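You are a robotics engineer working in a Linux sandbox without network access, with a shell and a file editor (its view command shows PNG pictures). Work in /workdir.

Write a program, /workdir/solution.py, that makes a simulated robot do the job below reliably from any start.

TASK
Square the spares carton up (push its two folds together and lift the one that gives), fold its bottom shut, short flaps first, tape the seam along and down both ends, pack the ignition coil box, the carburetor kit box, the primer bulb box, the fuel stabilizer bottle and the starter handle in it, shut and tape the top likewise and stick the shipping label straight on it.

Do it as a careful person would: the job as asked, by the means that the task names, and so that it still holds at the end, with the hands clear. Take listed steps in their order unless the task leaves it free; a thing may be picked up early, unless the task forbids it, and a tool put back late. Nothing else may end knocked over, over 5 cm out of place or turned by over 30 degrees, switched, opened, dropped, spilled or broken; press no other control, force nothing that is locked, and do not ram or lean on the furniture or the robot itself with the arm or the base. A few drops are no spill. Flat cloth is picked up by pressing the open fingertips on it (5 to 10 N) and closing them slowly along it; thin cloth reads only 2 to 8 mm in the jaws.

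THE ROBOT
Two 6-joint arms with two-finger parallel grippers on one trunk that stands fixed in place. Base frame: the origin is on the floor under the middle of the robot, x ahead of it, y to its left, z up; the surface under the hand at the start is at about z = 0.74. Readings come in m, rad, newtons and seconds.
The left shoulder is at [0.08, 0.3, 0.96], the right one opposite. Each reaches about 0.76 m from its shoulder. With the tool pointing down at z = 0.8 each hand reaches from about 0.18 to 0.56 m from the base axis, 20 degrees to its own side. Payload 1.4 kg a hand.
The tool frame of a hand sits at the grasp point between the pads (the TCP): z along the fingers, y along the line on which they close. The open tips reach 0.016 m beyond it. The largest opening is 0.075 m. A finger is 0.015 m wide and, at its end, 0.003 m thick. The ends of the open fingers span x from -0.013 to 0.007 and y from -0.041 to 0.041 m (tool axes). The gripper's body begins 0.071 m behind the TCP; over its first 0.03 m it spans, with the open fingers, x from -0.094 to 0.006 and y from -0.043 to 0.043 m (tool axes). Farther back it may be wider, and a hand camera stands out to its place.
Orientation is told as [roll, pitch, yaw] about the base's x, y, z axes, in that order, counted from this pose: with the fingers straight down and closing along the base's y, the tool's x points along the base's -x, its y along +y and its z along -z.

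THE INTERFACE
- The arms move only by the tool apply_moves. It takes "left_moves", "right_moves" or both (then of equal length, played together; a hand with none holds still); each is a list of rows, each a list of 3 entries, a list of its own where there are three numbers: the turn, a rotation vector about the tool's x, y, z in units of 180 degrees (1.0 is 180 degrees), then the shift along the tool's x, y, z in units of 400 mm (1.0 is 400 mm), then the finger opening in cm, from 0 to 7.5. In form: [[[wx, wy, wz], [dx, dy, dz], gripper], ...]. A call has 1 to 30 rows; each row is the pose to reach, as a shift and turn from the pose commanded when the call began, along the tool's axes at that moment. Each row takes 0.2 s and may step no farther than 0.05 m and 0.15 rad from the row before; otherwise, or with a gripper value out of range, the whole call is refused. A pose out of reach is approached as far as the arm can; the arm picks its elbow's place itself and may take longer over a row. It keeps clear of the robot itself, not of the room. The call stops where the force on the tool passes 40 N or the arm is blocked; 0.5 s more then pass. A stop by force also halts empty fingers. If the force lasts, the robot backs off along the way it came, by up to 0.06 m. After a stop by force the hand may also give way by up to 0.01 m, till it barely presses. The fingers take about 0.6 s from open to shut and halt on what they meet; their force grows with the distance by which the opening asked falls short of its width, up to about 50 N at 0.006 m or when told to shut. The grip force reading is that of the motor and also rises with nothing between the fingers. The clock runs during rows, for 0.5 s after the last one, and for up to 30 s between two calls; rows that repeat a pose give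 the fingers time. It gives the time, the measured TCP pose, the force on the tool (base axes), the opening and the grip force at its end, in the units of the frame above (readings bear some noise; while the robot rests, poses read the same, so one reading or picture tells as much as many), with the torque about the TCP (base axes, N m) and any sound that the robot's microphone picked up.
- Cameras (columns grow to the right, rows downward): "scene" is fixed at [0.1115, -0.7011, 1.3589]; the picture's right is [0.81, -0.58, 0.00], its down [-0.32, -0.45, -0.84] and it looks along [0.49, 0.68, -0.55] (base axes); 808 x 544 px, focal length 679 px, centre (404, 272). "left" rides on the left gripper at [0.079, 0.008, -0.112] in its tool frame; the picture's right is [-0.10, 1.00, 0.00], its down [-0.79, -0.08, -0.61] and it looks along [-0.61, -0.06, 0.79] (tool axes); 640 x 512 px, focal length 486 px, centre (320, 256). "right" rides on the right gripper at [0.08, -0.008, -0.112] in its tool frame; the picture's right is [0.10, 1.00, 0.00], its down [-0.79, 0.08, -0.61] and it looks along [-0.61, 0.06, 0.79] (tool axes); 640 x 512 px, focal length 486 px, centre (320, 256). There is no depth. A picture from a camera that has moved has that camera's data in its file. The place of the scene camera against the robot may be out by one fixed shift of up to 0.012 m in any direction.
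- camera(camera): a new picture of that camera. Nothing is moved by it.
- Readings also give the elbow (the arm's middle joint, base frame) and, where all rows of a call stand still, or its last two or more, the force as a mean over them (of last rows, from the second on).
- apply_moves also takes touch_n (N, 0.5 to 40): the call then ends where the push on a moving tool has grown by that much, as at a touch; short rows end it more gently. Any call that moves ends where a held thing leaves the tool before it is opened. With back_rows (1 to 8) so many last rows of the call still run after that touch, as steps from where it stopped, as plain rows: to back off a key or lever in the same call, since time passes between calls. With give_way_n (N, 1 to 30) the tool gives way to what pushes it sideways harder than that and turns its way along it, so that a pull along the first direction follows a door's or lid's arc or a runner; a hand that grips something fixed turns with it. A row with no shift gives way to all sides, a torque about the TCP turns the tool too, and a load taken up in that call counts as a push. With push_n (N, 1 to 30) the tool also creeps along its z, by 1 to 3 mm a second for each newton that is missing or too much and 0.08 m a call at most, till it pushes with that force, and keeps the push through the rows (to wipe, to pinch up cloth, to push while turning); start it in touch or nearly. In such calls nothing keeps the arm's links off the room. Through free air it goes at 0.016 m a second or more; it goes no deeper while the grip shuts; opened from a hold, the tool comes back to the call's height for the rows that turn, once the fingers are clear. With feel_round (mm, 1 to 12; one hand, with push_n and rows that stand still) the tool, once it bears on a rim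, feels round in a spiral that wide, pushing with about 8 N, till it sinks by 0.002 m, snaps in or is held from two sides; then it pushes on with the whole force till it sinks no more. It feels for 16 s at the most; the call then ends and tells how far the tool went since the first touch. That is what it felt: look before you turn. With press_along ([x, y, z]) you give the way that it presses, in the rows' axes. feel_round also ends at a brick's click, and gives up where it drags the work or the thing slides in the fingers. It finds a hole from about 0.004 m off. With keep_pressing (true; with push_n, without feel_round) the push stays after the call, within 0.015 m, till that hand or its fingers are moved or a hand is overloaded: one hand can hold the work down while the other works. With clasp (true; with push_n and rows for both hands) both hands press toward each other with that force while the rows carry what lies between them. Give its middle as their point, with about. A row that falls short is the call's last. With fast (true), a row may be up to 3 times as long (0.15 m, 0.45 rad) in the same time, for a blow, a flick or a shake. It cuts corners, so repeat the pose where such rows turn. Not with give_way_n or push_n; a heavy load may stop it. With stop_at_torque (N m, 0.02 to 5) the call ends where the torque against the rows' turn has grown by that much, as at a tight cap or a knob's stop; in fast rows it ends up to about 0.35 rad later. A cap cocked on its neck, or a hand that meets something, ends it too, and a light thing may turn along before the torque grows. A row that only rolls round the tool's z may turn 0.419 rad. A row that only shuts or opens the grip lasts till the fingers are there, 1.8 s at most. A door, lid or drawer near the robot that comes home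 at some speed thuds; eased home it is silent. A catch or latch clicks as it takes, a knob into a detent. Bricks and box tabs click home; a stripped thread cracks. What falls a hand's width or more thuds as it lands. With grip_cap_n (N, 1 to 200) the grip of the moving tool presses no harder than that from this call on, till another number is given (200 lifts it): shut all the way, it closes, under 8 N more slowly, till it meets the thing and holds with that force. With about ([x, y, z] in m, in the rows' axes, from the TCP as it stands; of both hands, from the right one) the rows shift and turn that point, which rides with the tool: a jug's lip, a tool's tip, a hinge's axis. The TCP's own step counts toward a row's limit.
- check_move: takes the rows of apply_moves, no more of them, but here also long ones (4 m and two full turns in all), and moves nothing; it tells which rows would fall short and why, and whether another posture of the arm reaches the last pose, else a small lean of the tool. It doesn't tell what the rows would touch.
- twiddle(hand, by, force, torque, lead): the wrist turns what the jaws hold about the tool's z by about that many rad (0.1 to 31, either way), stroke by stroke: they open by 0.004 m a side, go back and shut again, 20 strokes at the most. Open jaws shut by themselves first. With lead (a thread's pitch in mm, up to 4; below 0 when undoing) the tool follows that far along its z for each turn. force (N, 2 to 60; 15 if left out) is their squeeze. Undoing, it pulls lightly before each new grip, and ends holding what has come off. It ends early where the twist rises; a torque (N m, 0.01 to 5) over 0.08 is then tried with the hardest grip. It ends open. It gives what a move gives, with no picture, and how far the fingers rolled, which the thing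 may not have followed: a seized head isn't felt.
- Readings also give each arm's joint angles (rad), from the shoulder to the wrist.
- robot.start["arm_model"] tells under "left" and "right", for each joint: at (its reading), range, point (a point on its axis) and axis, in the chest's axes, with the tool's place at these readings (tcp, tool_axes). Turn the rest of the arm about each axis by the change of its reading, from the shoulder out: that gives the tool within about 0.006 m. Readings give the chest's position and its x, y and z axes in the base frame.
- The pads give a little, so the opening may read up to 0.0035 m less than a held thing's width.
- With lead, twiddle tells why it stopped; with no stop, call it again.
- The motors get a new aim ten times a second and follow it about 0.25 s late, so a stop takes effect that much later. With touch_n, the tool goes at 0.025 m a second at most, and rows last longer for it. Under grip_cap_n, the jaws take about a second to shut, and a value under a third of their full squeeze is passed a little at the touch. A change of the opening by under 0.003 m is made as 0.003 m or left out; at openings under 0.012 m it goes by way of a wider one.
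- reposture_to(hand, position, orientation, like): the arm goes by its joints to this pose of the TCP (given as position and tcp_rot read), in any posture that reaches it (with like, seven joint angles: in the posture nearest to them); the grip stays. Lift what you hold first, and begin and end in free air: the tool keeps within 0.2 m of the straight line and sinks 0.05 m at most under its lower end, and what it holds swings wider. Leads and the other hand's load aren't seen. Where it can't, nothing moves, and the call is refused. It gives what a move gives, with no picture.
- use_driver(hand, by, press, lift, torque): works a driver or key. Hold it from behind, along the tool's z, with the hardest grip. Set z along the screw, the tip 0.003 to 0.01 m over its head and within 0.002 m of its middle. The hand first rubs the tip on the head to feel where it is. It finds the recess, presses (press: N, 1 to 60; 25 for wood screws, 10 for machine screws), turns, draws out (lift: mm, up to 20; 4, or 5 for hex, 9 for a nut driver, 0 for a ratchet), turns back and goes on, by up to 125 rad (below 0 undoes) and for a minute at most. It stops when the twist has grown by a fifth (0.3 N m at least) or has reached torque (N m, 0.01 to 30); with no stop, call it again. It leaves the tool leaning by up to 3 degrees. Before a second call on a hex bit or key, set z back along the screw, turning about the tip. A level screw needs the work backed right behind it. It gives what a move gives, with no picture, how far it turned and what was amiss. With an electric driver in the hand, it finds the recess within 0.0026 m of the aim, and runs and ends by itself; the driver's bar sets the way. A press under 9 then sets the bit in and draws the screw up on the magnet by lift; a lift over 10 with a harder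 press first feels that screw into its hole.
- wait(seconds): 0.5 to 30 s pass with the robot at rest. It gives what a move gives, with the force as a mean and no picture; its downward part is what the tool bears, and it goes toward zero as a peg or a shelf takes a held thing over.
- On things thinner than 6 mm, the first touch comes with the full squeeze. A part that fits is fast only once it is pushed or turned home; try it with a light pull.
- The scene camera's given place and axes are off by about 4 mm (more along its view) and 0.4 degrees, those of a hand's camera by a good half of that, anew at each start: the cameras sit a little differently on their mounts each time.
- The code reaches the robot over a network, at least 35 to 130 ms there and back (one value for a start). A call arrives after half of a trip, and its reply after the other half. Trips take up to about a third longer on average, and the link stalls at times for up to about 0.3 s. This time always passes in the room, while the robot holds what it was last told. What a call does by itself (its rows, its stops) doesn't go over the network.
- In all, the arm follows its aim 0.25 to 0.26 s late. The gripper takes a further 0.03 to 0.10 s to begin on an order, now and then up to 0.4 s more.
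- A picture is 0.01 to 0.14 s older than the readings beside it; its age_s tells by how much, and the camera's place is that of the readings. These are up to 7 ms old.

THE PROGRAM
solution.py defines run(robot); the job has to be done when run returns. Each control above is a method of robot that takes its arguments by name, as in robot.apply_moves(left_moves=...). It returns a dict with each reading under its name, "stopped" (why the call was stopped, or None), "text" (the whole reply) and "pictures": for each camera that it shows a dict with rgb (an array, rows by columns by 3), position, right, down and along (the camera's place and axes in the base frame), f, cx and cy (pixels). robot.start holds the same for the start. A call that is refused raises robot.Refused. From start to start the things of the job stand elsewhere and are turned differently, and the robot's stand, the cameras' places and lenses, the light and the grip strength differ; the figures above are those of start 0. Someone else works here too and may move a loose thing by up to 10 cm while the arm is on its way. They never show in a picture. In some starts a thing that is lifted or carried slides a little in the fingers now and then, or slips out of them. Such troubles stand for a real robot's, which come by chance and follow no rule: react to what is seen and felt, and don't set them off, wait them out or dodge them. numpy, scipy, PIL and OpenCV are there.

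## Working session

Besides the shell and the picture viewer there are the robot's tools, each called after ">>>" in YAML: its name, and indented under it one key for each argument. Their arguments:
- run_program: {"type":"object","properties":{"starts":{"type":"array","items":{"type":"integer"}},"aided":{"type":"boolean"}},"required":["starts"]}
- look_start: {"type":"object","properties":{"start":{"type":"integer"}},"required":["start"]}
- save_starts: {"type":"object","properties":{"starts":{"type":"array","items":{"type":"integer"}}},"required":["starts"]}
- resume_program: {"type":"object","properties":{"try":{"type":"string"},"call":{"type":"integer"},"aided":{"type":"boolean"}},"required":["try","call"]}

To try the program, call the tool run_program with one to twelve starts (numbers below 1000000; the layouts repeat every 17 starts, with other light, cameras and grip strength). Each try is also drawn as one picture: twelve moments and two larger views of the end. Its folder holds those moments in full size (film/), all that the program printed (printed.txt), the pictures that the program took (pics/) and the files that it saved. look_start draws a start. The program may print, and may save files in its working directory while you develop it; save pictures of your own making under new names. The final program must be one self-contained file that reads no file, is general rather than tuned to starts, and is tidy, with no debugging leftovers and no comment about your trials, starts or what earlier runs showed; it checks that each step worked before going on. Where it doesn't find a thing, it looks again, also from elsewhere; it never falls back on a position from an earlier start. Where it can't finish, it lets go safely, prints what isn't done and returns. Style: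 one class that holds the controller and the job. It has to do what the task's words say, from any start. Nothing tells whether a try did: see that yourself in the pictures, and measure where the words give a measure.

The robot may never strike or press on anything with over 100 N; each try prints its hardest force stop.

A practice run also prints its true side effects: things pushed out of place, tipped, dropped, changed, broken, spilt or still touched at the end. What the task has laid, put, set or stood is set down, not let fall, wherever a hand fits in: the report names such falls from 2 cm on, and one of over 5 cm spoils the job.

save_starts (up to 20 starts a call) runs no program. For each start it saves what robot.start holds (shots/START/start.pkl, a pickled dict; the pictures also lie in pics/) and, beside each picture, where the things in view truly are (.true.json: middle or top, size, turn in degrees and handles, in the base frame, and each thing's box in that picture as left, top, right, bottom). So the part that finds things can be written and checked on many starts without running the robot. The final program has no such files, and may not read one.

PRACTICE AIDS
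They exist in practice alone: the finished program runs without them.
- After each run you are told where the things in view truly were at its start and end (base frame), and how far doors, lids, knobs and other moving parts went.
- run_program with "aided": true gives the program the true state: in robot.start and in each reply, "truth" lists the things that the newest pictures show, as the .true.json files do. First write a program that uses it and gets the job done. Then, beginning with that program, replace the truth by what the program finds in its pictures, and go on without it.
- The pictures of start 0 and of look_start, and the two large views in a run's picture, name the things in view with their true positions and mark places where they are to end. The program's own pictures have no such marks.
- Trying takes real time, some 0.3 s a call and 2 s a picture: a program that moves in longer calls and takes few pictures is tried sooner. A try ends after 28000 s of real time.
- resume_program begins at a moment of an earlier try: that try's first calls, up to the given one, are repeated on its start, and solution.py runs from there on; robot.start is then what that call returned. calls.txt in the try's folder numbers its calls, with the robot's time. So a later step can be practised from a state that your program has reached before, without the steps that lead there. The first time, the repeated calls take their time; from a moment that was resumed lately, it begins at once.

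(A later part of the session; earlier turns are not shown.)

```bash
cd /workdir; cat src/d_move.py
```

```text
class Packer:
    """The controller of both arms, and the job."""

    def __init__(self, robot):
        self.robot, self.reading = robot, robot.start
        chest, chest_axes = np.array(self.reading["chest position"]), np.array(self.reading["chest axes"])
        self.arm = {h: make_arm(self.reading["arm_model"][h], chest, chest_axes) for h in HANDS}
        self.hand = {h: SimpleNamespace(grip=7.5, home=None) for h in HANDS}
        self.turns, self.random, self.failures = tool_turns(), np.random.default_rng(0), 0
        self.things, self.carton, self.maybe, self.scene_error, self.tints = {}, None, [], np.zeros(6), {}
        self.table = self.across = self.slanted = None
        for h in HANDS:
            (p, R), (eye, axes) = self.read_pose(h), camera_pose(self.reading["pictures"][h])
            self.arm[h].mount = (eye - p) @ R, R.T @ axes
            self.hold(h)
            self.resync(h)

    # ------------------------------------------------------------ where the arms are

    def angles(self, h):
        return np.array(self.reading[h + "_joint angles"])[JOINTS]

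    def commanded(self, h):
        """The pose that the motors are aiming at, from the torques that they give."""
        arm, q = self.arm[h], self.angles(h)
        p, _, P, A = forward(arm, q)
        torques = joint_torques(P, A, p, self.reading[h + "_ft_force"]) + A @ self.reading[h + "_wrist_torque"]
        p, R, _, _ = forward(arm, q - torques / STIFFNESS)
        return p[0], R[0]

    def read_pose(self, h):
        turned = Rotation.from_euler("xyz", self.reading[h + "_tcp_rot"]).as_matrix()
        return np.array(self.reading[h + "_position"]), turned @ DOWN

    def load_torques(self, h, q, push):
        """The torques about the joints of what the hand carries and of the answer to its push."""
        hand = self.hand[h]
        p, R, P, A = forward(self.arm[h], q)
        return joint_torques(P, A, p + R @ hand.middle, -hand.weight * UP) - joint_torques(P, A, p + R @ hand.contact, push)

    def posture(self, h):
        """The joint angles as they truly are."""
        arm, q = self.arm[h], self.angles(h)
        return q + arm.error[:6] + FLEX * (own_weight(arm, q) + self.load_torques(h, q, self.hand[h].push))[0]

    def pose_at(self, h, q):
        p, R, _, _ = forward(self.arm[h], q)
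        return p[0] + self.arm[h].error[6:9], R[0]

    def pose(self, h):
        return self.pose_at(h, self.posture(h))

    def aim(self, h):
        return self.pose_at(h, self.hand[h].q)

    def point(self, h):
        """Where the point that the hand works with is."""
        p, R = self.pose(h)
        return p + R @ self.hand[h].contact

    def felt(self, h):
        """The force with which the hand pushes, from how far it has stayed behind its aim."""
        hand = self.hand[h]
        p, R, P, A = forward(self.arm[h], hand.q)
        levers = np.cross(A[0], p + R @ hand.contact - P[0]) / (STIFFNESS * FRICTION)[:, None]
        return hand.push + np.linalg.lstsq(levers, (hand.q - self.posture(h)) / FRICTION, rcond=None)[0]

    def solve(self, h, p, R):
        return inverse(self.arm[h], p - self.arm[h].error[6:9], R)

    def resync(self, h):
        hand = self.hand[h]
        hand.push, hand.lag, hand.trim = ZERO, np.zeros(6), np.zeros(6)
        hand.q, hand.command = self.posture(h), self.read_pose(h)

    def hold(self, h, name=None, grasp=None):
        """Notes what a hand holds, and how."""
        hand = self.hand[h]
        hand.load, hand.grasp, hand.weight, hand.middle, hand.contact, hand.held = name, grasp, 0.0, ZERO, TIP, np.zeros((0, 4))
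        if name in WARES:
            ware, (place, axes) = WARES[name], grasp
            hand.weight, hand.middle = ware.weight, (ware.middle - place) @ axes
            hand.contact = (ROLLER - place) @ axes if name == "tape gun" else TIP
            hand.held = np.c_[(ware.balls[:, :3] - place) @ axes, ware.balls[:, 3]]

    def held_thing(self, h, grasp=None):
        (p, R), (place, axes) = self.pose(h), grasp or self.hand[h].grasp
        return make_thing(p - R @ axes.T @ place, R @ axes.T)

    def check_holds(self):
        """Notes what has left a hand as lying on the table below it."""
        for h, hand in self.hand.items():
            if hand.load in WARES and self.reading[h + "_width"] < WARES[hand.load].width - 0.012:
                name, thing = hand.load, self.held_thing(h)
                self.things[name] = make_thing(vec(*thing.origin[:2], TABLE), about(UP, heading(thing.axes[:, 0])))
                self.hold(h)
                raise RuntimeError(f"the {name} has slipped out of the {h} hand")

    # ------------------------------------------------------------ moving

    def play(self, rows, **options):
        """Runs {hand: (postures, grips, pushes)}, with aims that make up for load, friction and the arms' errors."""
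        aims, lags = {}, {}
        for h, (q, grip, push) in rows.items():
            arm, hand = self.arm[h], self.hand[h]
            load, lags[h] = self.load_torques(h, q, push), [hand.lag]
            for step in np.diff(q, axis=0, prepend=[hand.q]):
                lags[h].append(np.clip(lags[h][-1] + step / 0.002, -1, 1))
            motors = (q - arm.error[:6] - FLEX * (own_weight(arm, q) + load) - load / STIFFNESS
                      + FRICTION * lags[h][1:] + hand.trim)
            p, R, _, _ = forward(arm, np.clip(motors, arm.range[:, 0] + 0.01, arm.range[:, 1] - 0.01))
            aims[h] = np.r_[[hand.command[0]], p], np.r_[[hand.command[1]], R]
        shifts = {h: np.diff(p, axis=0) for h, (p, _) in aims.items()}
        turns = {h: rotvec_of(R[:-1].transpose(0, 2, 1) @ R[1:]) for h, (_, R) in aims.items()}
        parts = np.max([np.maximum(norm(shifts[h]) / 0.048, norm(turns[h]) / 0.145) for h in rows], 0).astype(int) + 1
        index, share = np.repeat(np.arange(len(parts)), parts), np.concatenate([np.arange(1, n + 1) / n for n in parts])
        aims = {h: (p[index] + shifts[h][index] * share[:, None], R[index] @ turn(turns[h][index] * share[:, None]))
                for h, (p, R) in aims.items()}
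        first = 0
        while first < len(index):
            steps = {}
            for h, (p, R) in aims.items():
                p0, R0 = self.hand[h].command
                steps[h] = rotvec_of(R0.T @ R[first:first + 30]) / np.pi, (p[first:first + 30] - p0) @ R0 / 0.4
            wide = np.flatnonzero(np.max([norm(w) for w, _ in steps.values()], 0) > 0.9)
            count = wide[0] if len(wide) else min(30, len(index) - first)
            self.reading = self.robot.apply_moves(**options, **{
                h + "_moves": [[w[k].tolist(), d[k].tolist(), float(rows[h][1][index[first + k]])] for k in range(count)]
                for h, (w, d) in steps.items()})
            short = re.search(r"out of reach.*?row (\d+)", self.reading["text"])
            first += int(short[1]) if short else count
            for h, (q, grip, push) in rows.items():
                hand, k = self.hand[h], index[first - 1]
                hand.q, hand.grip, hand.push, hand.lag = q[k], grip[k], push[k], lags[h][k + 1]
                hand.command = aims[h][0][first - 1], aims[h][1][first - 1]
            reset = [h for h in HANDS if self.reading["stopped"] or f"{h} hand out of reach" in self.reading["text"]]
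            for h in reset:
                self.resync(h)
            self.check_holds()
            if reset:
                return False
        return True

    def move(self, ways, speed=0.12, hold=0, strict=True, **options):
        """Moves along straight lines through {hand: [(p, R, grip, push), ...]}; what is left out or None stays."""
        last = {h: (*self.aim(h), self.hand[h].grip, self.hand[h].push) for h in ways}
        rows = {h: [] for h in ways}
        for i in range(max(len(way) for way in ways.values())):
            ends = {}
            for h, way in ways.items():
                given = (*way[min(i, len(way) - 1)], None, None, None)
                ends[h] = [old if new is None else new for old, new in zip(last[h], given)]
            turns = {h: rotvec_of(last[h][1].T @ ends[h][1]) for h in ways}
            count = 1 + int(max(max(norm(ends[h][0] - last[h][0]) / (0.2 * speed), norm(turns[h]) / min(0.12, 2 * speed),
                                    norm(ends[h][3] - last[h][3]) / 2.5) for h in ways))
            for h, share in product(ways, np.arange(1, count + 1) / count):
                (p0, R0, _, f0), (p1, _, grip, f1) = last[h], ends[h]
                rows[h].append((p0 + (p1 - p0) * share, R0 @ turn(turns[h] * share), grip, f0 + (f1 - f0) * share))
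            last = ends
        for h in ways:
            p, R, grip, push = (np.array(part) for part in zip(*rows[h] + rows[h][-1:] * hold))
            q, margin = self.solve(h, p, R)
            if margin.min() < min(-0.04, margin[0] - 0.02):
                raise RuntimeError(f"the {h} hand can't reach where it has to go")
            rows[h] = q, grip, push
        if not self.play(rows, **options) and strict:
            raise RuntimeError(self.reading["stopped"] or "a hand fell short of its way")

    def settle(self, *hands, within=0.0012):
        """Trims the aims till the hands have come to rest where they should."""
        for _ in range(3):
            rows = {}
            for h in hands:
                hand, (p, R) = self.hand[h], self.aim(h)
                if norm(self.point(h) - p - R @ hand.contact) > within:
                    miss = hand.q - self.posture(h)
                    hand.trim = hand.trim + np.where(np.abs(miss) > 0.0015, miss, 0)
                    rows[h] = np.array([hand.q] * 2), [hand.grip] * 2, np.array([hand.push] * 2)
            if not rows or not self.play(rows):
                return

    def nudge(self, h, shift=ZERO, grip=None, push=None, **options):
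        self.move({h: [(self.aim(h)[0] + shift, None, grip, push)]}, **options)

    def wait(self, seconds):
        self.reading = self.robot.wait(seconds=seconds)

    # ------------------------------------------------------------ keeping clear

    def obstacles(self, *without):
        things = {name: moved(SHAPES[name], thing.origin, thing.axes) for name, thing in self.things.items()}
        things["carton"] = panels(self.carton) if self.carton else []
        return FURNITURE + [box for name, boxes in things.items() if name not in without for box in boxes]

    def balls(self, h, q=None, grip=None):
        hand = self.hand[h]
        carried = np.r_[hand_balls(SIDE[h], hand.grip if grip is None else grip), hand.held]
        return arm_balls(self.arm[h], hand.q if q is None else q, carried)

    @staticmethod
    def gaps(balls, boxes, other=None):
        """How far each ball (n, m) is from the boxes and from the other arm's balls."""
        centres, radii = balls
        low, high = centres.min((0, 1)) - 0.09, centres.max((0, 1)) + 0.09
        near = [b for b in boxes if (np.abs(b[0] - (low + high) / 2) < (high - low) / 2 + np.abs(b[1]) @ b[2]).all()]
        gap = box_distance(centres, near).min(-1) if near else np.full(centres.shape[:2], 0.1)
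        if other is not None:
            there, sizes = other[0][0], other[1]
            square = (centres ** 2).sum(-1)[..., None] - 2 * centres @ there.T + (there ** 2).sum(-1)
            gap = np.minimum(gap, (np.sqrt(np.maximum(square, 0)) - sizes).min(-1) - 0.008)
        hand = centres[:, :-ARM_BALLS]
        columns = np.hypot(hand[..., 0] - COLUMN[0], np.abs(hand[..., 1]) - COLUMN[1]) - 0.075
        gap[:, :-ARM_BALLS] = np.minimum(gap[:, :-ARM_BALLS], columns + np.maximum(hand[..., 2] - 1.05, 0))
        return gap - radii

    def ease(self, h, p, R, grip, boxes, touched=(), other=None):
        """Rates tool poses: 1 and more is at ease, under 0 is out of reach or in the way of something.

        The fingertips may touch the boxes named so, and the rest of the hand needs less room the nearer it is to them."""
        q, margin = self.solve(h, p, R)
        rating = (margin - 0.02) / 0.12
        for chunk in np.array_split(np.flatnonzero(rating > 0), 1 + (rating > 0).sum() // 200):
            if len(chunk):
                balls = self.balls(h, q[chunk], grip)
                away = norm(balls[0][0][:, None] - balls[0][0][:4]).min(1)
                need = np.minimum(0.002 + 0.2 * away, 0.015)
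                room = np.minimum(self.gaps(balls, boxes, other) / np.maximum(need, 0.006),
                                  np.where(away > 0, (self.gaps(balls, touched) + 0.001) / need, 9))
                rating[chunk] = np.minimum(rating[chunk], room.min(1))
        return rating

    def best(self, h, stages, costs, grip=0):
        """The best candidate and its worth. A stage: the candidates' poses, the boxes to avoid and to touch, other balls."""
        rating, costs = np.full(len(costs), 1.3), costs + 0.15 * min(self.failures, 4) * self.random.random(len(costs))
        for p, R, *_ in stages:
            rating = np.minimum(rating, (self.solve(h, p, R)[1] - 0.02) / 0.12)
        order = np.argsort(costs - rating)
        order = order[rating[order] > 0]
        found, worth = None, -np.inf
        for first in range(0, len(order), 150):
            keep = order[first:first + 150]
            for p, R, *around in stages:
                keep = keep[(rating[keep] > 0) & (rating[keep] - costs[keep] > worth)]
                if len(keep):
                    rating[keep] = np.minimum(rating[keep], self.ease(h, p[keep], R[keep], grip, *around))
            for k in keep[rating[keep] > 0]:
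                if rating[k] - costs[k] > worth:
                    found, worth = k, rating[k] - costs[k]
        return found, worth

    def share(self, options, stages_of):
        """The best of several options {hand: its part in a job}, with each hand's candidate, and its worth."""
        found, worth = None, -np.inf
        for option in options:
            alone = {h: self.best(h, *stages_of(option, h)) for h in option}
            first = min(option, key=lambda h: alone[h][1])
            picks, least = {first: alone[first][0]}, alone[first][1]
            if least > worth and OTHER[first] in option:
                k, (stages, costs) = picks[first], stages_of(option, OTHER[first])
                others = [self.balls(first, self.solve(first, p[k], R[k])[0], 0) for p, R, *_ in stages_of(option, first)[0]]
                picks[OTHER[first]], second = self.best(OTHER[first], [(*s, other) for s, other in zip(stages, others)], costs)
                least = min(least, second)
            if least > worth:
                found, worth = (option, picks), least
        return found, worth

    def route(self, h, goal, grip, without=()):
        """Postures that lead to the goal posture clear of everything, or None."""
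        start, boxes, other = self.hand[h].q, self.obstacles(*without), self.balls(OTHER[h])
        grip, limits = max(grip, self.hand[h].grip), self.arm[h].range
        ends = self.balls(h, np.array([start, goal]), grip)
        end_gaps = self.gaps(ends, boxes, other)

        def line(a, b):
            return np.linspace(a, b, int(np.abs(b - a).max() / 0.04) + 2)[1:]

        def margins(q):
            return inverse(self.arm[h], *forward(self.arm[h], q)[:2])[1]

        def free(a, b):
            balls = self.balls(h, line(a, b), grip)
            need = np.min([gap - 0.002 + 0.15 * norm(balls[0] - at) for at, gap in zip(ends[0], end_gaps)], 0)
            clear = (self.gaps(balls, boxes, other) > np.minimum(need, 0.022)).all(1)
            return np.logical_and.accumulate(clear & (margins(line(a, b)) > min(0.08, least) - 0.01))

        def backed_off(q):
            p, R = self.pose_at(h, q)
            shifts = [d * way for d in (0.04, 0.08, 0.15) for way in (UP, -R[:, 2], unit(UP - R[:, 2]))]
            near, margin = self.solve(h, p + np.array(shifts), np.array([R] * len(shifts)))
            return [[q]] + [[q, n] for n in near[margin > 0.02] if free(q, n)[-1]]

        def length(nodes):
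            return np.abs(np.diff(nodes, axis=0) * vec(2, 2, 1.5, 1, 1, 0.8)).max(1).sum()

        def grow(tree, toward):
            branch = min(tree, key=lambda way: np.abs(way[-1] - toward).sum())
            steps = free(branch[-1], toward)
            if steps.any():
                tree.append(branch + [line(branch[-1], toward)[steps][-1]])
            return steps[-1]

        def search():
            trees = backed_off(start), backed_off(goal)
            for way in sorted((a + [b[-1]] + b[::-1] for a, b in product(*trees)), key=length):
                if all(free(a, b)[-1] for a, b in zip(way, way[1:])):
                    return way
            for i in range(400):
                a, b = trees[i % 2], trees[1 - i % 2]
                around = (a[-1][-1], (start + goal) / 2)[self.random.integers(2)] + vec(0, -0.15, -0.15, 0.15, 0, 0)
                grow(a, np.clip(self.random.normal(around, 0.45), limits[:, 0] + 0.05, limits[:, 1] - 0.05))
                if grow(b, a[-1][-1]):
                    return trees[0][-1] + trees[1][-1][::-1]
            return None

        least = margins(np.array([start, goal])).min()
        if free(start, goal)[-1]:
            return line(start, goal)
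        way, found = search(), []
        while way and len(way) > 1:
            skip = next((k for k in range(len(way) - 1, 1, -1) if free(way[0], way[k])[-1]), 1)
            found, way = found + list(line(way[0], way[skip])), way[skip:]
        return np.array(found) if found else None

    def travel(self, h, p, R, grip=None, without=()):
        """Takes a hand to a pose through free air."""
        hand = self.hand[h]
        grip = hand.grip if grip is None else grip
        goal, margin = self.solve(h, p, R)
        for _ in range(3):
            way = self.route(h, goal[0], grip, without) if margin[0] > -0.02 else None
            if way is None:
                break
            way = np.r_[[hand.q], way]
            places, axes, _, _ = forward(self.arm[h], way)
            steps = np.max([norm(np.diff(places, axis=0)) / 0.045, np.abs(np.diff(way, axis=0)).max(1) / 0.14,
                            norm(rotvec_of(axes[:-1].transpose(0, 2, 1) @ axes[1:])) / 0.135], 0)
            run = np.r_[0, np.cumsum(steps + 1e-9)]
            at = np.r_[np.linspace(0, max(run[-1] - 0.4, 0), int(run[-1]) + 2)[1:], run[-1]]
            q = np.stack([np.interp(at, run, joint) for joint in way.T], 1)
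            hand.trim = np.zeros(6)
            if self.play({h: (q, [grip] * len(q), np.zeros((len(q), 3)))}):
                return
        raise RuntimeError(f"the {h} hand found no free way")

    def reach(self, ways):
        """Takes the hands to the beginnings of their ways on the carton, in whichever order works."""
        for first in sorted(ways, key=lambda h: norm(self.aim(OTHER[h])[0] - ways[h][0][0]), reverse=True):
            if len(ways) > 1 and self.route(first, self.solve(first, *ways[first][0][:2])[0][0], ways[first][0][2]) is not None:
                break
        else:
            self.park(OTHER[first])
        for h in sorted(ways, key=lambda h: h != first):
            self.travel(h, *ways[h][0][:3])
        self.check_carton()

    def back_off(self, h):
        """Takes a hand's push off, and the hand a little way back from what it touches."""
        (p, R), ways = self.pose(h), unit(np.delete(CUBE, 13, 0))
        worth = ways @ unit(UP - R[:, 2] - unit(self.hand[h].push))
        for distance in (0.01, 0.02, 0.04):
            q, margin = self.solve(h, p + distance * ways, np.array([R] * len(ways)))
            gaps = self.gaps(self.balls(h, q), self.obstacles(), self.balls(OTHER[h])).min(1)
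            worth = worth + 40 * np.minimum(gaps, 0.015) + 20 * np.minimum(margin, 0)
        self.move({h: [(p, R, None, ZERO), (p + 0.04 * ways[worth.argmax()],)]}, speed=0.05, strict=False)

    def park(self, h):
        out = 35 * SIDE[h]
        self.travel(h, COLUMN * vec(1, SIDE[h], 1) + 0.25 * level(out) + 1.05 * UP, about(UP, out) @ about(Y, -25) @ DOWN)
```

```bash
cd /workdir; cat src/e_look.py
```

```text
    # ------------------------------------------------------------ seeing

    def photo(self, source, held=True):
        """Takes a picture; the arms are left out of it, and so is what they hold unless held is False."""
        shot = self.robot.camera(camera=source)["pictures"][source]
        picture = SimpleNamespace(source=source, focal=shot["f"], centre=vec(shot["cx"], shot["cy"]), told=camera_pose(shot))
        if source in HANDS:
            arm, (eye, axes) = self.arm[source], picture.told
            R = axes @ arm.mount[1].T
            q = inverse(arm, eye - R @ arm.mount[0], R)[0]
            picture.q = q[0] + FLEX * (own_weight(arm, q) + self.load_torques(source, q, self.hand[source].push))[0]
        self.place_cameras([picture])
        cover = []
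        for h, hand in self.hand.items():
            carried = np.r_[hand_balls(SIDE[h], 100 * self.reading[h + "_width"]), hand.held[:None if held else 0]]
            centres, radii = arm_balls(self.arm[h], self.posture(h), carried)
            cover += list(centres[0][:, None] + (radii + (0.006 if h == source else 0.015))[:, None, None] * unit(CUBE))
        hidden = shadow(picture, cover)
        hidden[410:] |= source in HANDS
        picture.image = develop(shot["rgb"], hidden)
        if self.tints:
            balance(picture, self.tints[source])
        self.keep(picture, shot, cover)  #D
        return picture

    def photos(self, **options):
        return [self.photo(source, **options) for source in ("scene", *HANDS)]

    def place_cameras(self, pictures):
        """Gives pictures the places from which they were truly taken."""
        for picture in pictures:
            if picture.source == "scene":
                picture.eye, picture.axes = picture.told[0] + self.scene_error[:3], picture.told[1] @ turn(self.scene_error[3:])
        for h, arm in self.arm.items():
            own = [picture for picture in pictures if picture.source == h]
            if own:
                p, R, _, _ = forward(arm, np.array([picture.q for picture in own]) + arm.error[:6])
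                eyes = p + arm.error[6:9] + R @ (arm.mount[0] + arm.error[9:12])
                for picture, eye, axes in zip(own, eyes, R @ arm.mount[1] @ turn(arm.error[12:])):
                    picture.eye, picture.axes = eye, axes

    def view(self, h, target, distance, unlike=(), steep=(30, 42, 54, 66, 78)):
        """Takes a hand, with its fingers shut, to look at a spot, and gives its picture in a list (empty if it can't).

        The arm's posture is as little like those of the pictures given as can be, or else near the present one."""
        arm, hand, boxes = self.arm[h], self.hand[h], self.obstacles()
        backs = np.array([level(bearing) * cos(angle) + UP * sin(angle) for bearing in range(0, 360, 15) for angle in steep])
        R = np.array([frame(-back, np.cross(back, UP)) for back in backs])[:, None] @ about(UP, np.arange(0, 360, 20))
        R = R.reshape(-1, 3, 3) @ (arm.mount[1] @ about(X, 11)).T
        eyes = np.repeat(target + distance * backs, 18, 0)
        p = eyes - R @ arm.mount[0]
        q, others = self.solve(h, p, R)[0], [picture.q for picture in unlike if picture.source == h]
        costs = -0.5 * np.min([norm((q - other) * vec(1.5, 1, 1, 1, 1, 0.6)) for other in others], 0) if others else 0
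        costs = costs + 0.08 * np.abs(q - hand.q).sum(1) + 2 * np.maximum(0.1 - SIDE[h] * (p - target)[:, 1], 0)
        costs = costs + 2 * blocked(eyes, eyes + 0.6 * (target - eyes), self.obstacles("unknown"), 1)
        for _ in range(3):
            k, worth = self.best(h, [(p, R, boxes, (), self.balls(OTHER[h]))], costs, 0)
            if k is None:
                break
            if self.route(h, q[k], 0) is not None:
                self.travel(h, p[k], R[k], 0)
                return [self.photo(h)]
            costs = costs + 9 * (norm(q - q[k]) < 0.6)
        print("   no view", h, target)  #D
        return []

    def match(self, name, thing, pictures, reaches=FAR, spread=(*POSE_SPREAD, 1e-5)):
        """The thing as it best fits the pictures near where it is thought to be, and how well it fits, from 0 to 1.

        The spread tells how far off its x, y, turn and height may be."""
        def changed(values):
            new = shifted(thing, values)
            if name != "carton":
                return altered(new, origin=new.origin + values[3] * UP)
            return altered(standing(new, skew=new.skew + values[3]), flaps=new.flaps + values[4:].reshape(2, 4))

        if name == "carton":
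            loose = [1e-3 if end in thing.taped else 12 if (2 * end - 1) * thing.axes[2, 2] > 0.5 else 1 for end in (BOTTOM, TOP)]
            spread = (*POSE_SPREAD, 1 if thing.taped else 8, *np.repeat(loose, 4))
        spread = np.array(spread)
        values, share, seen = fit(lambda trial: parts_of(name, changed(trial)), 0 * spread, spread, pictures, reaches,
                                  self.obstacles(name, "unknown"))
        return altered(changed(values), seen=seen), share * min(1, seen / 30)

    def seek(self, name, thing, pictures, reach):
        """The likeliest poses of a thing within reach of where it was."""
        face = thing.axes @ SHAPES[name][0][1] if name == "leaflet" else np.eye(3)
        bearings = np.arange(-60, 61, 10) if name == "carton" and reach < 0.5 else np.arange(0, 360, 10)
        changes = search(parts_of(name, thing), thing.origin, face, pictures, self.obstacles(name, "unknown")[1:], reach, bearings, self.random)
        return [shifted(thing, change) for change in changes]

    def find(self, name, guesses, pictures, reach=0.2):
        """The best match to one of the guesses, or, where none is good, to what lies within reach of them."""
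        found = [self.match(name, guess, pictures) for guess in guesses if reach < 0.5]
        for guess in guesses:
            if not any(share > 0.6 for _, share in found):
                found += [self.match(name, pose, pictures, (0.08, 0.05) * (name == "leaflet") + FAR)
                          for pose in self.seek(name, guess, pictures, reach)]
        self.judge(name, found)  #D
        return max(found, key=lambda pair: pair[1])

    def calibrate(self, pictures, reaches):
        """Fits the errors of the arms and cameras to the pictures of the things that are known; tells how well they fit."""
        things = {name: thing for name, thing in self.things.items() if name in LOOKS} | {"carton": self.carton}

        def build(values):
            self.arm["left"].error, self.arm["right"].error, self.scene_error = np.split(values[:36], [15, 30])
            self.place_cameras(pictures)
            return [part for (name, thing), change in zip(things.items(), values[36:].reshape(-1, 3))
                    for part in parts_of(name, shifted(thing, change))]

        now = np.r_[self.arm["left"].error, self.arm["right"].error, self.scene_error, np.zeros(3 * len(things))]
        spread = np.r_[ARM_SPREAD, ARM_SPREAD, SCENE_SPREAD, np.tile(POSE_SPREAD, len(things))]
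        values, share, _ = fit(build, now, spread, pictures, reaches, FURNITURE)
        self.things.update({name: shifted(thing, change) for (name, thing), change in zip(things.items(), values[36:].reshape(-1, 3))})
        self.carton = self.things.pop("carton")
        for h in HANDS:
            self.hand[h].q = self.posture(h)
        print("   calibrated", len(pictures), round(share, 2))  #D
        return share

    def slot_depth(self, carton, pictures):
        """How much darker the flat carton is where the slots between the flaps of its upper layer should be."""
        middle, along, _, half = walls(carton)
        spots = middle[3] - along[3] * half[3] + np.outer(np.r_[0.056:0.115:0.006, -0.056:-0.115:-0.006], carton.axes[:, 2])
        spots = spots[:, None] + np.outer(np.linspace(-0.012, 0.012, 17), along[0])
        values = np.concatenate([sample(picture.image, project(picture, spots)[0]) for picture in pictures])
        light = values[values[..., 3].min(1) == 255, :, 2]
        return np.sum(np.median(light, 1) - light.min(1))

    def learn_tints(self, pictures):
        """Takes each camera's tint from the table round the flat carton."""
        spots = (self.carton.origin + self.random.uniform(-0.27, 0.27, (3000, 3))) * vec(1, 1, 0) + TABLE * UP
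        spots = spots[np.abs(box_distance(spots, panels(self.carton)).min(1) - 0.04) < 0.025]
        self.tints = {source: table_tint([picture for picture in pictures if picture.source == source], spots)
                      for source in ("scene", *HANDS)}
        for picture in pictures:
            balance(picture, self.tints[picture.source])

    def find_flat_carton(self, pictures):
        """Finds the flat carton and, from it, roughly the errors of the arms and cameras; adds to the pictures."""
        self.carton = self.seek("carton", flat_carton(0.3, 0, 0), pictures, 0.7)[0]
        for h in HANDS:
            for _ in range(3):
                pictures += self.view(h, self.carton.origin, 0.48, pictures)
            self.park(h)
        self.calibrate(pictures, (0.05, 0.04) + FAR)
        self.carton = max((shifted(self.carton, (0, 0, a)) for a in (0, 180)), key=lambda c: self.slot_depth(c, pictures))
        if self.calibrate(pictures, FAR) < 0.65:
            raise RuntimeError("the flat carton wasn't seen well")
        self.learn_tints(pictures)

    def find_table(self, pictures):
        """Fits the table's top, from the leaflet that stands near its back edge."""
        leaflet = self.things["leaflet"]
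        guess = altered(leaflet, origin=leaflet.origin - 0.195 * leaflet.axes[:, 1])

        def top(change):
            return [(shifted(guess, change).origin, shifted(guess, change).axes, vec(0.6, 0.345, 0.0005))]

        change, share, seen = fit(lambda trial: [(top(trial), "bare")], ZERO, vec(0.04, 0.04, 8), pictures,
                           (0.12, 0.08, 0.05, 0.03, 0.02), self.obstacles()[1:])
        print("   table", change, round(share, 2), seen)  #D
        self.table = top(change)[0]

    def survey(self):
        """Finds all things, and from them the errors of the arms and cameras. The hands stay high till all is known."""
        self.things, self.carton, self.tints = {"unknown": make_thing(ZERO, np.eye(3))}, None, {}
        for h in HANDS:
            self.park(h)
        pictures = [self.photo("scene")]
        for bearings, reaches in (((25, -10, -45), (0.3, 0.55)), ((60, 100, 135), (0.3, 0.5)), ((80, 45, 5, -30), (0.42, 0.65))):
            for h in HANDS:
                for bearing, reach in product(bearings, reaches):
                    pictures += self.view(h, COLUMN * vec(1, SIDE[h], 1) + reach * level(SIDE[h] * bearing) + TABLE * UP, 0.52)
                self.park(h)
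            if self.carton is None:
                self.find_flat_carton(pictures)
            for least in (0.5, 0.38):
                for name in [name for name in LOOKS if name not in self.things][::-1]:
                    thing, share = self.find(name, [make_thing(vec(0.3, 0, TABLE), np.eye(3))], pictures, 0.7)
                    if share > least:
                        self.things[name] = thing
                self.calibrate(pictures, FAR)
            missing = [name for name in LOOKS if name not in self.things]
            if not missing:
                break
        else:
            raise RuntimeError("not found: " + ", ".join(missing))
        del self.things["unknown"]
        self.find_table(pictures)
        for h, names in (("left", list(SPARES)[:3]), ("right", ("tape gun", "label feeder"))):
            for distance in (0.26, 0.33, 0.26, 0.33):
                pictures += self.view(h, self.carton.origin, distance, pictures)
            for name in names:
                pictures += self.view(h, self.things[name].origin, 0.26, pictures)
            self.park(h)
        self.calibrate(pictures, NEAR)
        if self.match("carton", self.carton, pictures, ())[1] < 0.7:
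            raise RuntimeError("the carton has moved while it was being looked at")

    def see_carton(self):
        """Looks where the carton is and in which of the states that it may be in, and at what lies round it."""
        pictures = []
        for _ in range(3):
            for h in HANDS:
                if not self.hand[h].load:
                    pictures += self.view(h, self.carton.origin, 0.44, pictures)
            pictures.append(self.photo("scene"))
            carton, share = self.find("carton", [self.carton, *self.maybe], pictures)
            if share > 0.55:
                self.carton, self.maybe = carton, []
                break
        else:
            raise RuntimeError("the carton isn't seen as it should be")
        for name, thing in self.things.items():
            there, share = self.match(name, thing, pictures, ())
            if there.seen > 25 and share < 0.25 and not self.packed(name):
                there, share = self.find(name, [thing], pictures)
                self.things[name] = there if share > 0.5 else thing

    def check_carton(self):
        """Makes sure, just before it is touched, that the carton is still where it was."""
        pictures = self.photos()
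        if self.match("carton", self.carton, pictures, NEAR)[1] < 0.4:
            carton, share = self.find("carton", [self.carton], pictures)
            if share > 0.5 and np.ptp([walls(carton)[0], walls(self.carton)[0]], axis=0).max() > 0.012:
                self.carton = carton
                raise RuntimeError("the carton has been moved")

    def see(self, name, h, reach=0.2):
        """Looks where a thing is, from as many sides as it takes."""
        pictures, guess = [], altered(self.things[name], origin=vec(*self.things[name].origin[:2], TABLE))
        for distance in (0.3, 0.42, 0.5):
            pictures += self.view(h, guess.origin, distance, pictures) + [self.photo("scene")]
            thing, share = self.find(name, [guess], pictures, reach if distance < 0.5 else 0.7)
            if share > 0.45:
                self.things[name] = thing
                return thing
        raise RuntimeError(f"the {name} isn't to be seen")

    def approach(self, h, name, grasp, grip):
        """Takes a hand to a pose that is given in a thing's axes, and makes sure from there where the thing lies."""
        old = self.things[name]
        self.travel(h, *gripping(old, grasp), grip)
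        thing, share = self.match(name, old, [self.photo(h)], spread=(0.008, 0.008, 8, 0.006))
        print("   approach", name[:7], self.off(name, old), "->", self.off(name, thing), "dz %.0f" % (1e3 * (thing.origin[2] - TABLE)), round(share, 2), thing.seen)  #D
        if share > 0.45 and apart(thing, old) < 0.015:
            self.things[name] = thing
        elif apart(self.see(name, h), old) < 0.015:
            self.travel(h, *gripping(self.things[name], grasp), grip)
        else:
            raise RuntimeError(f"the {name} wasn't where it had been")

    def see_held(self, h):
        """Looks how what a hand holds has slid or turned between the fingers."""
        name, (place, axes) = self.hand[h].load, self.hand[h].grasp

        def grasp(change):
            return place + axes @ vec(change[0], 0, change[1]), axes @ about(Y, change[2])

        change, share, seen = fit(lambda trial: parts_of(name, self.held_thing(h, grasp(trial))), ZERO, vec(0.008, 0.005, 6),
                                  [self.photo(h, held=False)], NEAR, FURNITURE)
        print("   held", name[:7], f"#{self.n}", change, round(share, 2), seen)  #D
```

```bash
cd /workdir; cat src/f_arrange.py src/f_square.py
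```

```text
    # ------------------------------------------------------------ handling things

    def take(self, h, name, grasp):
        """Grips a thing from above and lifts it."""
        ware = WARES[name]
        self.approach(h, name, (grasp[0] + 0.065 * UP, grasp[1]), min(7.5, 100 * ware.width + 2.5))
        p, R = gripping(self.things[name], grasp)
        self.move({h: [(p + 0.024 * UP, R)]}, speed=0.08)
        self.settle(h, within=0.002)
        self.move({h: [(p,)]}, speed=0.04, hold=1)
        self.settle(h, within=0.002)
        self.nudge(h, grip=0, hold=5, grip_cap_n=ware.squeeze)
        print("   grip", name[:7], self.reading[h + "_width"], self.reading[h + "_grasp_force"])  #D
        if not -0.006 < self.reading[h + "_width"] - ware.width < 0.004:
            self.nudge(h, grip=min(7.5, 100 * self.reading[h + "_width"] + 2.5), hold=3)
            raise RuntimeError(f"the {name} wasn't gripped as it should be")
        self.hand[h].home = self.things.pop(name)
        self.hold(h, name, grasp)
        self.nudge(h, 0.01 * UP, speed=0.03)
        self.nudge(h, 0.05 * UP, speed=0.08)
        self.see_held(h)  #D

    def put(self, h, goal, rise=0.06):
        """Sets what a hand holds down from above."""
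        hand, name = self.hand[h], self.hand[h].load
        self.travel(h, *gripping(altered(goal, origin=goal.origin + rise * UP), hand.grasp))
        self.see_held(h)
        if rise > 0.06:
            self.check_carton()
        p, R = gripping(goal, hand.grasp)
        for height, speed in ((rise, 0.08), (0.02, 0.08)):
            self.move({h: [(p + height * UP, R)]}, speed=speed)
            self.settle(h, within=0.002)
        self.move({h: [(p + 0.004 * UP,)]}, speed=0.04)
        hand.weight = 0.0
        self.move({h: [(p, R, None, -0.5 * UP)]}, speed=0.03, hold=1)
        self.rep(h)  #D
        self.hold(h)
        self.things[name] = make_thing(goal.origin + (lowest(moved(SHAPES[name], ZERO, goal.axes))) * UP,
                                       about(UP, heading(goal.axes[:, 0])))
        self.nudge(h, grip=100 * WARES[name].width + 0.9, push=ZERO, hold=3)
        self.move({h: [(p + 0.03 * UP,)]}, speed=0.05)
        self.move({h: [(p + rise * UP,)]})

    def plan_move(self, name, goal, rise=0.06, leans=(0,)):
        """Which hand takes a spare to the goal, with which grasp, and how it lands there; None if neither can."""
        spare, thing, plans = SPARES[name], self.things[name], []
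        way, end, tilt, ahead, lean, pitch = np.array(list(product(
            (0, 180), (0, 180), (-40, -30, -20, -15, -10, -5, 0, 10, 20, 30, 40), np.unique(np.linspace(*spare.stretch, 5)),
            leans, (0, 7, -7) if len(leans) > 1 else (0,)))).T
        G = about(UP, way) @ about(Y, -tilt) @ about(X, 180)
        g = np.outer(ahead, X) + max(0.005, spare.size[2] - 0.019) * UP - G @ TIP
        A = goal.axes @ about(X, lean) @ about(Y, pitch) @ about(UP, end)
        o = goal.origin + np.outer(np.abs(A[:, 2, :2]) @ spare.size[:2] / 2, UP)
        boxes, table = self.obstacles(name)[1:], FURNITURE[:1]
        take, put = (thing.origin + g @ thing.axes.T, thing.axes @ G), (o + np.einsum("nij,nj->ni", A, g), A @ G)
        costs = 8 * abs(ahead - np.mean(spare.stretch)) + abs(lean) / 100 + abs(tilt) / 300 + abs(pitch) / 50
        for h in HANDS:
            slack = 0.01 * level(heading(thing.origin - COLUMN * vec(1, SIDE[h], 1)))
            stages = [(p + shift, R, boxes, table) for (p, R), shifts in (
                (put, (ZERO, rise / 3 * UP, rise * UP)), (take, (ZERO, 0.065 * UP + slack))) for shift in shifts]
            k, worth = self.best(h, stages, costs, 100 * spare.width + 0.5)
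            if k is not None:
                plans.append(SimpleNamespace(hand=h, grasp=(g[k], G[k]), goal=make_thing(o[k], A[k]), rise=rise, worth=worth))
                print("   move plan", name[:7], h, way[k], end[k], tilt[k], ahead[k], lean[k], pitch[k], round(worth, 2))  #D
        return max(plans, key=lambda plan: plan.worth, default=None)

    def transfer(self, name, plan):
        self.park(OTHER[plan.hand])
        self.take(plan.hand, name, plan.grasp)
        self.put(plan.hand, plan.goal, plan.rise)

    # ------------------------------------------------------------ making room

    def on_table(self, points):
        """How far inside the table's edge points lie."""
        centre, axes, half = self.table
        return (half - np.abs((points - centre) @ axes))[..., :2].min(-1)

    def fixtures(self):
        """The things on the table that mustn't be pushed."""
        return self.obstacles("carton", *SPARES)[len(FURNITURE):]

    def choose_places(self):
        """Where the carton is to stand: across the robot for most work, and slanted for the long flaps and the tape."""
        def worth(place, usual):
            room = min(box_distance(place.origin, self.fixtures()).min() - 0.175, self.on_table(place.origin) - 0.09, 0)
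            return 3 * room - norm(place.origin[:2] - usual)

        def taping_worth(place):
            runs, places, normals = (part[np.linspace(0, len(part) - 1, 12, dtype=int)] for part in tape_way(place))
            p, R = zip(*[gun_pose(GUN_GRASP, roller, seam(place)[1], lean) for roller, lean in zip(
                places + 0.02 * normals * (runs == runs[0])[:, None], np.interp(runs, *LEANS))])
            ease = self.ease("right", np.array(p), np.array(R), 2.2, self.obstacles("carton", "tape gun", *SPARES)).min()
            return worth(place, (0.42, -0.02)) + 0.04 * min(ease, 0.6) - abs(heading(place.axes[:, 0]) - 150) / 1000

        places = [standing(make_carton(vec(x, y, 0), about(UP, 90)))
                  for x, y in product(np.arange(0.37, 0.46, 0.01), np.arange(-0.06, 0.09, 0.02))]
        self.across = max(places, key=lambda place: worth(place, (0.39, 0)))
        self.hold("right", "tape gun", GUN_GRASP)
        self.slanted = max((shifted(place, (0, 0, twist)) for place, twist in product(places, (48, 54, 60))), key=taping_worth)
        self.hold("right")
        print("   places", self.across.origin, self.slanted.origin, heading(self.slanted.axes[:, 0]))  #D

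    def work_zone(self):
        """Where no spare should lie: round the places of the carton, and behind them."""
        return [(self.across.origin + 0.2 * X, np.eye(3), vec(0.2, 0.15, 1))] + [
            box for place in (self.across, self.slanted) for box in disc(place.origin, 0.19, 1)]

    def plan_drag(self, name, thing, half, changes, costs):
        """The best way to slide a thing of this half size by one of the changes (x, y, turn), as the changes along it."""
        grid = np.array(list(product(*[np.linspace(-size, size, int(size / 0.015) + 2) for size in half[:2]], [0])))
        grid, shares = grid @ about(UP, heading(thing.axes[:, 0])).T, np.linspace(0, 1, 13)[:, None]
        detours = np.r_[[ZERO], np.random.default_rng(0).normal(0, vec(0.05, 0.05, 15 * changes[:, 2].any()), (40, 3))]
        loose = self.obstacles(name, "tape gun", "label feeder", "leaflet")[len(FURNITURE):]
        found, least = None, np.inf
        for k in np.argsort(costs):
            if costs[k] < least:
                paths = shares * changes[k] + (1 - np.abs(2 * shares - 1)) * detours[:, None]
                middles = (thing.origin + paths) * vec(1, 1, 0) + (TABLE + 0.008) * UP
                points = middles[:, :, None] + (grid @ about(UP, -paths[..., 2].ravel())).reshape(*paths.shape[:2], -1, 3)
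                hard = box_distance(points, self.fixtures()).min((2, 3))
                totals = (costs[k] + norm(detours / vec(0.3, 0.3, 150)) + 0.4 * (box_distance(points, loose).min((1, 2)) < 0.008).sum(1)
                          + 200 * np.maximum(np.minimum(hard[0, 0] - 0.002 + 0.05 * shares.T, 0.02) - hard, 0).max(1)
                          + 100 * np.maximum(0.05 - self.on_table(middles)[:, 4:].min(1), 0))
                if totals.min() < least:
                    found, least = paths[totals.argmin()], totals.min()
        print("   drag plan", name[:7], found[6], found[-1], round(least, 2))  #D
        return found

    def plan_press(self, name, thing, path, options):
        """The tool poses in which the hands press on a thing along its path, or None. An option is {hand: spot from its middle}."""
        flat, boxes = name == "carton", self.obstacles(name)
        body = panels(thing) if flat else moved(SHAPES[name], thing.origin, thing.axes)
        top, turns = vec(*thing.origin[:2], TABLE + (2.5 * CARD if flat else SPARES[name].size[2])), self.turns[self.turns[:, 2, 2] < -0.4]

        def poses(spot, change, R, rise=0.0):
            return touching(top + vec(*change[:2], rise) + about(UP, change[2]) @ spot, UP, R), R

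        def stages_of(option, h):
            stages = []
            for change, rise in [(path[0], 0.05), (path[-1], 0.05)] + [(change, 0) for change in path[::3]]:
                spin = about(UP, change[2])
                stages.append((*poses(option[h], change, turns, rise), boxes, moved(body, top - spin @ top + vec(*change[:2], 0), spin)))
            return stages, 1 + turns[:, 2, 2]

        found, worth = self.share(options, stages_of)
        print("   press", name[:7], found and {h: turns[k][:, 2].round(1) for h, k in found[1].items()}, round(worth, 2))  #D
        return found and {h: [poses(found[0][h], change, turns[k]) for change in path] for h, k in found[1].items()}

    def drag(self, ways, rise):
        """Slides a thing over the table by pressing the fingertips on it; tells whether they have stayed on it."""
        self.move({h: [(way[0][0] + 0.01 * UP, way[0][1])] for h, way in ways.items()}, speed=0.06)
        self.settle(*ways, within=0.002)
        self.move({h: [way[0], (None, None, None, -7 * UP)] for h, way in ways.items()}, speed=0.04, hold=2)
        self.rep(*ways)  #D
        self.move({h: [(*b, None, 7 * (0.3 * unit(b[0] - a[0]) - UP)) for a, b in zip(way, way[1:])] for h, way in ways.items()},
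                  speed=0.05, hold=1, strict=False)
        self.rep(*ways)  #D
        stayed = all(self.pose(h)[0][2] > way[-1][0][2] - 0.014 for h, way in ways.items())
        self.move({h: [(*self.pose(h), None, ZERO), (self.pose(h)[0] + rise * UP,)] for h in ways}, speed=0.06)
        return stayed

    def drag_spare(self, name, path):
        old = self.things[name]
        ways = self.plan_press(name, old, path, [{h: -0.004 * unit(path[1])} for h in HANDS])
        if not ways:
            raise RuntimeError(f"the {name} is out of reach")
        (h, way), = ways.items()
        self.park(OTHER[h])
        self.approach(h, name, ((way[0][0] + 0.05 * UP - old.origin) @ old.axes, old.axes.T @ way[0][1]), 0)
        stayed = self.drag({h: [(p + self.things[name].origin - old.origin, R) for p, R in way]}, 0.05)
        self.things[name] = shifted(old, path[-1 if stayed else 2])
        self.see(name, h)

    def free_spots(self, name, near, zone):
        """Handy places for a spare outside the zone, the best first: the place, its bearing from the arm and its cost."""
        side, reach, bearing = np.array(list(product((1, -1), np.arange(0.26, 0.57, 0.05), range(-60, 91, 7)))).T
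        spots = np.c_[COLUMN[0] + reach * cos(bearing), side * (COLUMN[1] + reach * sin(bearing)), np.full(len(side), TABLE)]
        room = np.minimum(box_distance(spots, self.obstacles(name)[1:]).min(1), self.on_table(spots) + 0.015)
        costs = (norm(spots - near) + 10 * np.maximum(0.09 - room, 0) + 3 * np.maximum(abs(reach - 0.37) - 0.06, 0)
                 + (box_distance(spots, zone).min(1) < 0.055) + 0.3 * (side < 0) + (norm(spots - near) < 0.03))
        free = [k for k in np.argsort(costs) if room[k] > 0.06]
        if not free:
            raise RuntimeError(f"there is no room for the {name}")
        return spots[free], (side * bearing)[free], costs[free]

    def bring(self, name, zone):
        """Moves a spare to a handy place outside the zone: carries it where it can be gripped, else drags it."""
        thing = self.things[name]
        spots, bearings, costs = self.free_spots(name, thing.origin, zone)
        for (spot, bearing), twist in product(zip(spots[:8], bearings) if self.plan_move(name, thing) else [], (0, 45, -45)):
            plan = self.plan_move(name, make_thing(spot, about(UP, bearing + twist)))
            if plan and plan.worth > 0:
                return self.transfer(name, plan)
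        return self.drag_spare(name, self.plan_drag(name, thing, SPARES[name].size / 2, (spots - thing.origin) * vec(1, 1, 0), 3 * costs))

    def plan_sliding(self, carton, patience):
        """The path on which the flat carton goes to where both hands get at its folds, and the hands' ways."""
        goals = np.array([(*carton.origin[:2], heading(carton.axes[:, 0])),
                          *product(np.arange(0.33, 0.46, 0.03), np.arange(-0.06, 0.13, 0.03), range(-125, -54, 10))])
        changes, costs = wrap(goals - goals[0]), np.abs(wrap(goals - vec(0.38, 0, -85))) @ vec(10, 6, 0.02)
        worths = [self.square_worth(shifted(carton, change)) for change in changes]
        path = self.plan_drag("carton", carton, FLAT, changes, costs - (norm(changes) == 0) / patience + np.interp(worths, (-3, 0, 0.6), (30, 2, 0)))
        if not path.any():
            return path, None
        ways = self.plan_press("carton", carton, path, [
            {h: 0.09 * SIDE[h] * level(90 + twist - path[-1][2] / 2) for h in HANDS} for twist in (0, 25, -25)])
        if not ways:
            path = self.plan_drag("carton", carton, FLAT, changes[1:] * vec(1, 1, 0), costs[1:])
            ways = self.plan_press("carton", carton, path, [{h: ZERO} for h in HANDS])
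        if not ways:
            raise RuntimeError("the flat carton is out of reach")
        return path, ways

    def arrange(self):
        """Clears the work place of spares, and slides the flat carton there."""
        slides = 0
        for _ in range(12):
            flat = opened(self.carton, 2.0)
            path, ways = self.plan_sliding(flat, 1 / (1 + slides))
            zone = [(c.origin, about(UP, heading(c.axes[:, 0])), FLAT + 0.01) for c in (shifted(flat, change) for change in path)]
            origin, axes, _ = zone[-1]
            zone = zone[2:] * bool(ways) + [(origin - 0.025 * axes[:, 0], axes, FLAT + vec(0.03, 0.01, 0)),
                                            (origin - FLAT[0] * axes[:, 0], axes, vec(0.1, 0.07, 1))] + self.work_zone()
            astray = [name for name in SPARES if box_distance(
                self.things[name].origin + SPARES[name].balls[:, :3] @ self.things[name].axes.T, zone).min() < SPARES[name].size[2] / 2]
            print("   astray", astray)  #D
            if astray:
                self.bring(min(astray, key=lambda name: norm(self.things[name].origin - COLUMN)), zone)
            elif ways:
                rise, slides = 0.05 + WIDTH * sin(self.carton.skew), slides + 1
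                self.reach({h: [(way[0][0] + rise * UP, way[0][1], 0)] for h, way in ways.items()})
                self.drag(ways, rise)
                self.carton, self.maybe = shifted(self.carton, path[-1]), [shifted(flat, path[-1]), self.carton]
                self.see_carton()
            else:
                return
        raise RuntimeError("the work place couldn't be cleared")

    # ------------------------------------------------------------ squaring the carton up

    @staticmethod
    def fold_pose(carton, h, skew, gap=0.0, rise=0.0, push=ZERO):
        """The pose in which a hand's shut tips bear with their leading corner on its fold of the lying carton."""
        along = level(heading(carton.axes[:, 0]))
        tip = walls(carton)[0][0] * vec(1, 1, 0) + (TABLE + rise) * UP
        tip = tip - SIDE[h] * (LENGTH / 2 + 0.003 + gap) * along
        if h == "right":
            tip = tip + WIDTH * (along * cos(skew) + UP * sin(skew)) + 0.0015 * UP
        lean = np.interp(skew, [110, 150], [66, 78]) if h == "right" else np.interp(skew, [45, 95], [60, 50])
        R = frame(SIDE[h] * along * cos(lean) - UP * sin(lean), np.cross(along, UP))
        return tip - R @ TIP, R, 0, push

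    def square_worth(self, carton):
        boxes, worths = self.obstacles("carton", *SPARES)[1:], []
        for h in HANDS:
            p, R, _, _ = zip(*[self.fold_pose(carton, h, *stage) for stage in (
                (0, 0.015), (0, 0.035, 0.05), (45,), (85, 0, 0.04 * (h == "right")), (145, 0.02 * SIDE[h]))])
            worths.append(self.ease(h, np.array(p), np.array(R), 0, boxes).min())
        return min(worths)

    def square(self, rise, force):
        """Pushes the folds together, lifts the right one, and bends the walls past square so that they stay."""
        carton, off = self.carton, {h: np.zeros(3) for h in HANDS}
        along = level(heading(carton.axes[:, 0]))
        across, skew = np.cross(UP, along), carton.skew if carton.skew > 8 else 2

        def at(h, *args, **options):
            p, *rest = self.fold_pose(carton, h, *args, **options)
            return p + off[h], *rest

        def miss(h, skew):
            p, R = at(h, skew)[:2]
            return self.point(h) - p - R @ TIP

        def lift(skews, speed):
            """Takes the right fold along its arc, and tells whether it has come along."""
            ways = {"left": [], "right": []}
            for skew in skews:
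                wall = along * cos(skew) + UP * sin(skew)
                push = np.interp(skew, [2, 12], [0, 2]) * np.cross(wall, across) - wall * np.interp(skew, [20, 70, 100], [force, 10, 14])
                ways["left"].append(at("left", skew, push=-along * (push @ along) - 4 * UP))
                ways["right"].append(at("right", skew, push=push))
            self.move(ways, speed=speed)
            spot = WIDTH * wall + miss("right", skew) - along * (miss("left", 0) @ along)
            off["right"] -= 0.3 * across * (spot @ across)
            print("   lift %d: r %.4f skew %.0f" % (skew, norm(spot), np.degrees(np.arctan2(spot[2], spot @ along))), self.felt("right").round(1), (1e3 * miss("left", 0)).round(1))
            return abs(np.hypot(spot @ along, spot[2]) - WIDTH) < 0.011

        self.reach({h: [at(h, skew, 0.015, 0.03)] for h in HANDS})
        self.maybe = [opened(carton, angle) for angle in (2, 22, 45, 87)]
        self.move({h: [at(h, skew, 0.014, 0.004)] for h in HANDS}, speed=0.06)
        self.move({h: [at(h, skew, 0.014, -0.005 * (h == "right"), -4 * UP * (h == "left" or skew < 8))] for h in HANDS}, speed=0.03, hold=2)
        if skew < 8:
            off["right"][2] = miss("right", 0)[2] + rise - WIDTH * sin(skew)
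        self.move({"left": [at("left", 0, 0.004, push=along - 4 * UP)], "right": [at("right", skew, 0.008)]}, speed=0.03, hold=1)
        self.settle("right", within=0.001)
        self.move({"left": [at("left", 0, push=4 * along - 4 * UP)], "right": [at("right", skew, -0.014)]}, speed=0.02, hold=1)
        self.rep()
        for h in HANDS:
            off[h] += along * (miss(h, skew) @ along)
        steps = [([skew], 0.02)] + [(np.arange(max(a, skew), b + 1, 5), speed) for a, b, speed in (
            (5, 10, 0.015), (15, 25, 0.03), (30, 45, 0.05), (50, 70, 0.06), (75, 100, 0.05)) if b > skew]
        if abs((off["right"] - off["left"]) @ along) < 0.016 and all(lift(*step) for step in steps):
            off["right"][2] = 0.002
            self.move({"right": [at("right", 103, push=-14 * UP)]}, speed=0.05, hold=1)
            self.trace("handover")  #D
            self.move({"left": [at("left", 100, 0.02, 0.018), at("left", 100, 0.045, 0.05)]})
            self.carton = opened(carton, 103.0)
            self.park("left")
            self.trace("alone")  #D
            self.move({"right": [at("right", skew, push=-UP * np.interp(skew, [103, 130], [14, 5])) for skew in range(105, 146, 5)]},
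                      speed=0.05)
            self.trace("over")
            self.wait(2)
            self.move({"right": [at("right", skew, push=-2 * UP) for skew in range(140, 94, -5)]
                       + [at("right", 90, 0, 0.012), at("right", 85, 0, 0.04)]}, speed=0.05)
            self.carton = opened(carton, 87.0)
        else:
            self.move({h: [(None, None, None, ZERO), (self.aim(h)[0] - 0.03 * SIDE[h] * along + 0.02 * UP,)] for h in HANDS}, speed=0.05)

    def square_up(self):
        for rise, force in ((0.0045, 15), (0.007, 18), (0.002, 20)) * 2:
            if self.carton.skew > 75:
                return
            self.arrange()
            self.square(rise, force)
            self.see_carton()
        raise RuntimeError("the carton doesn't open")
```

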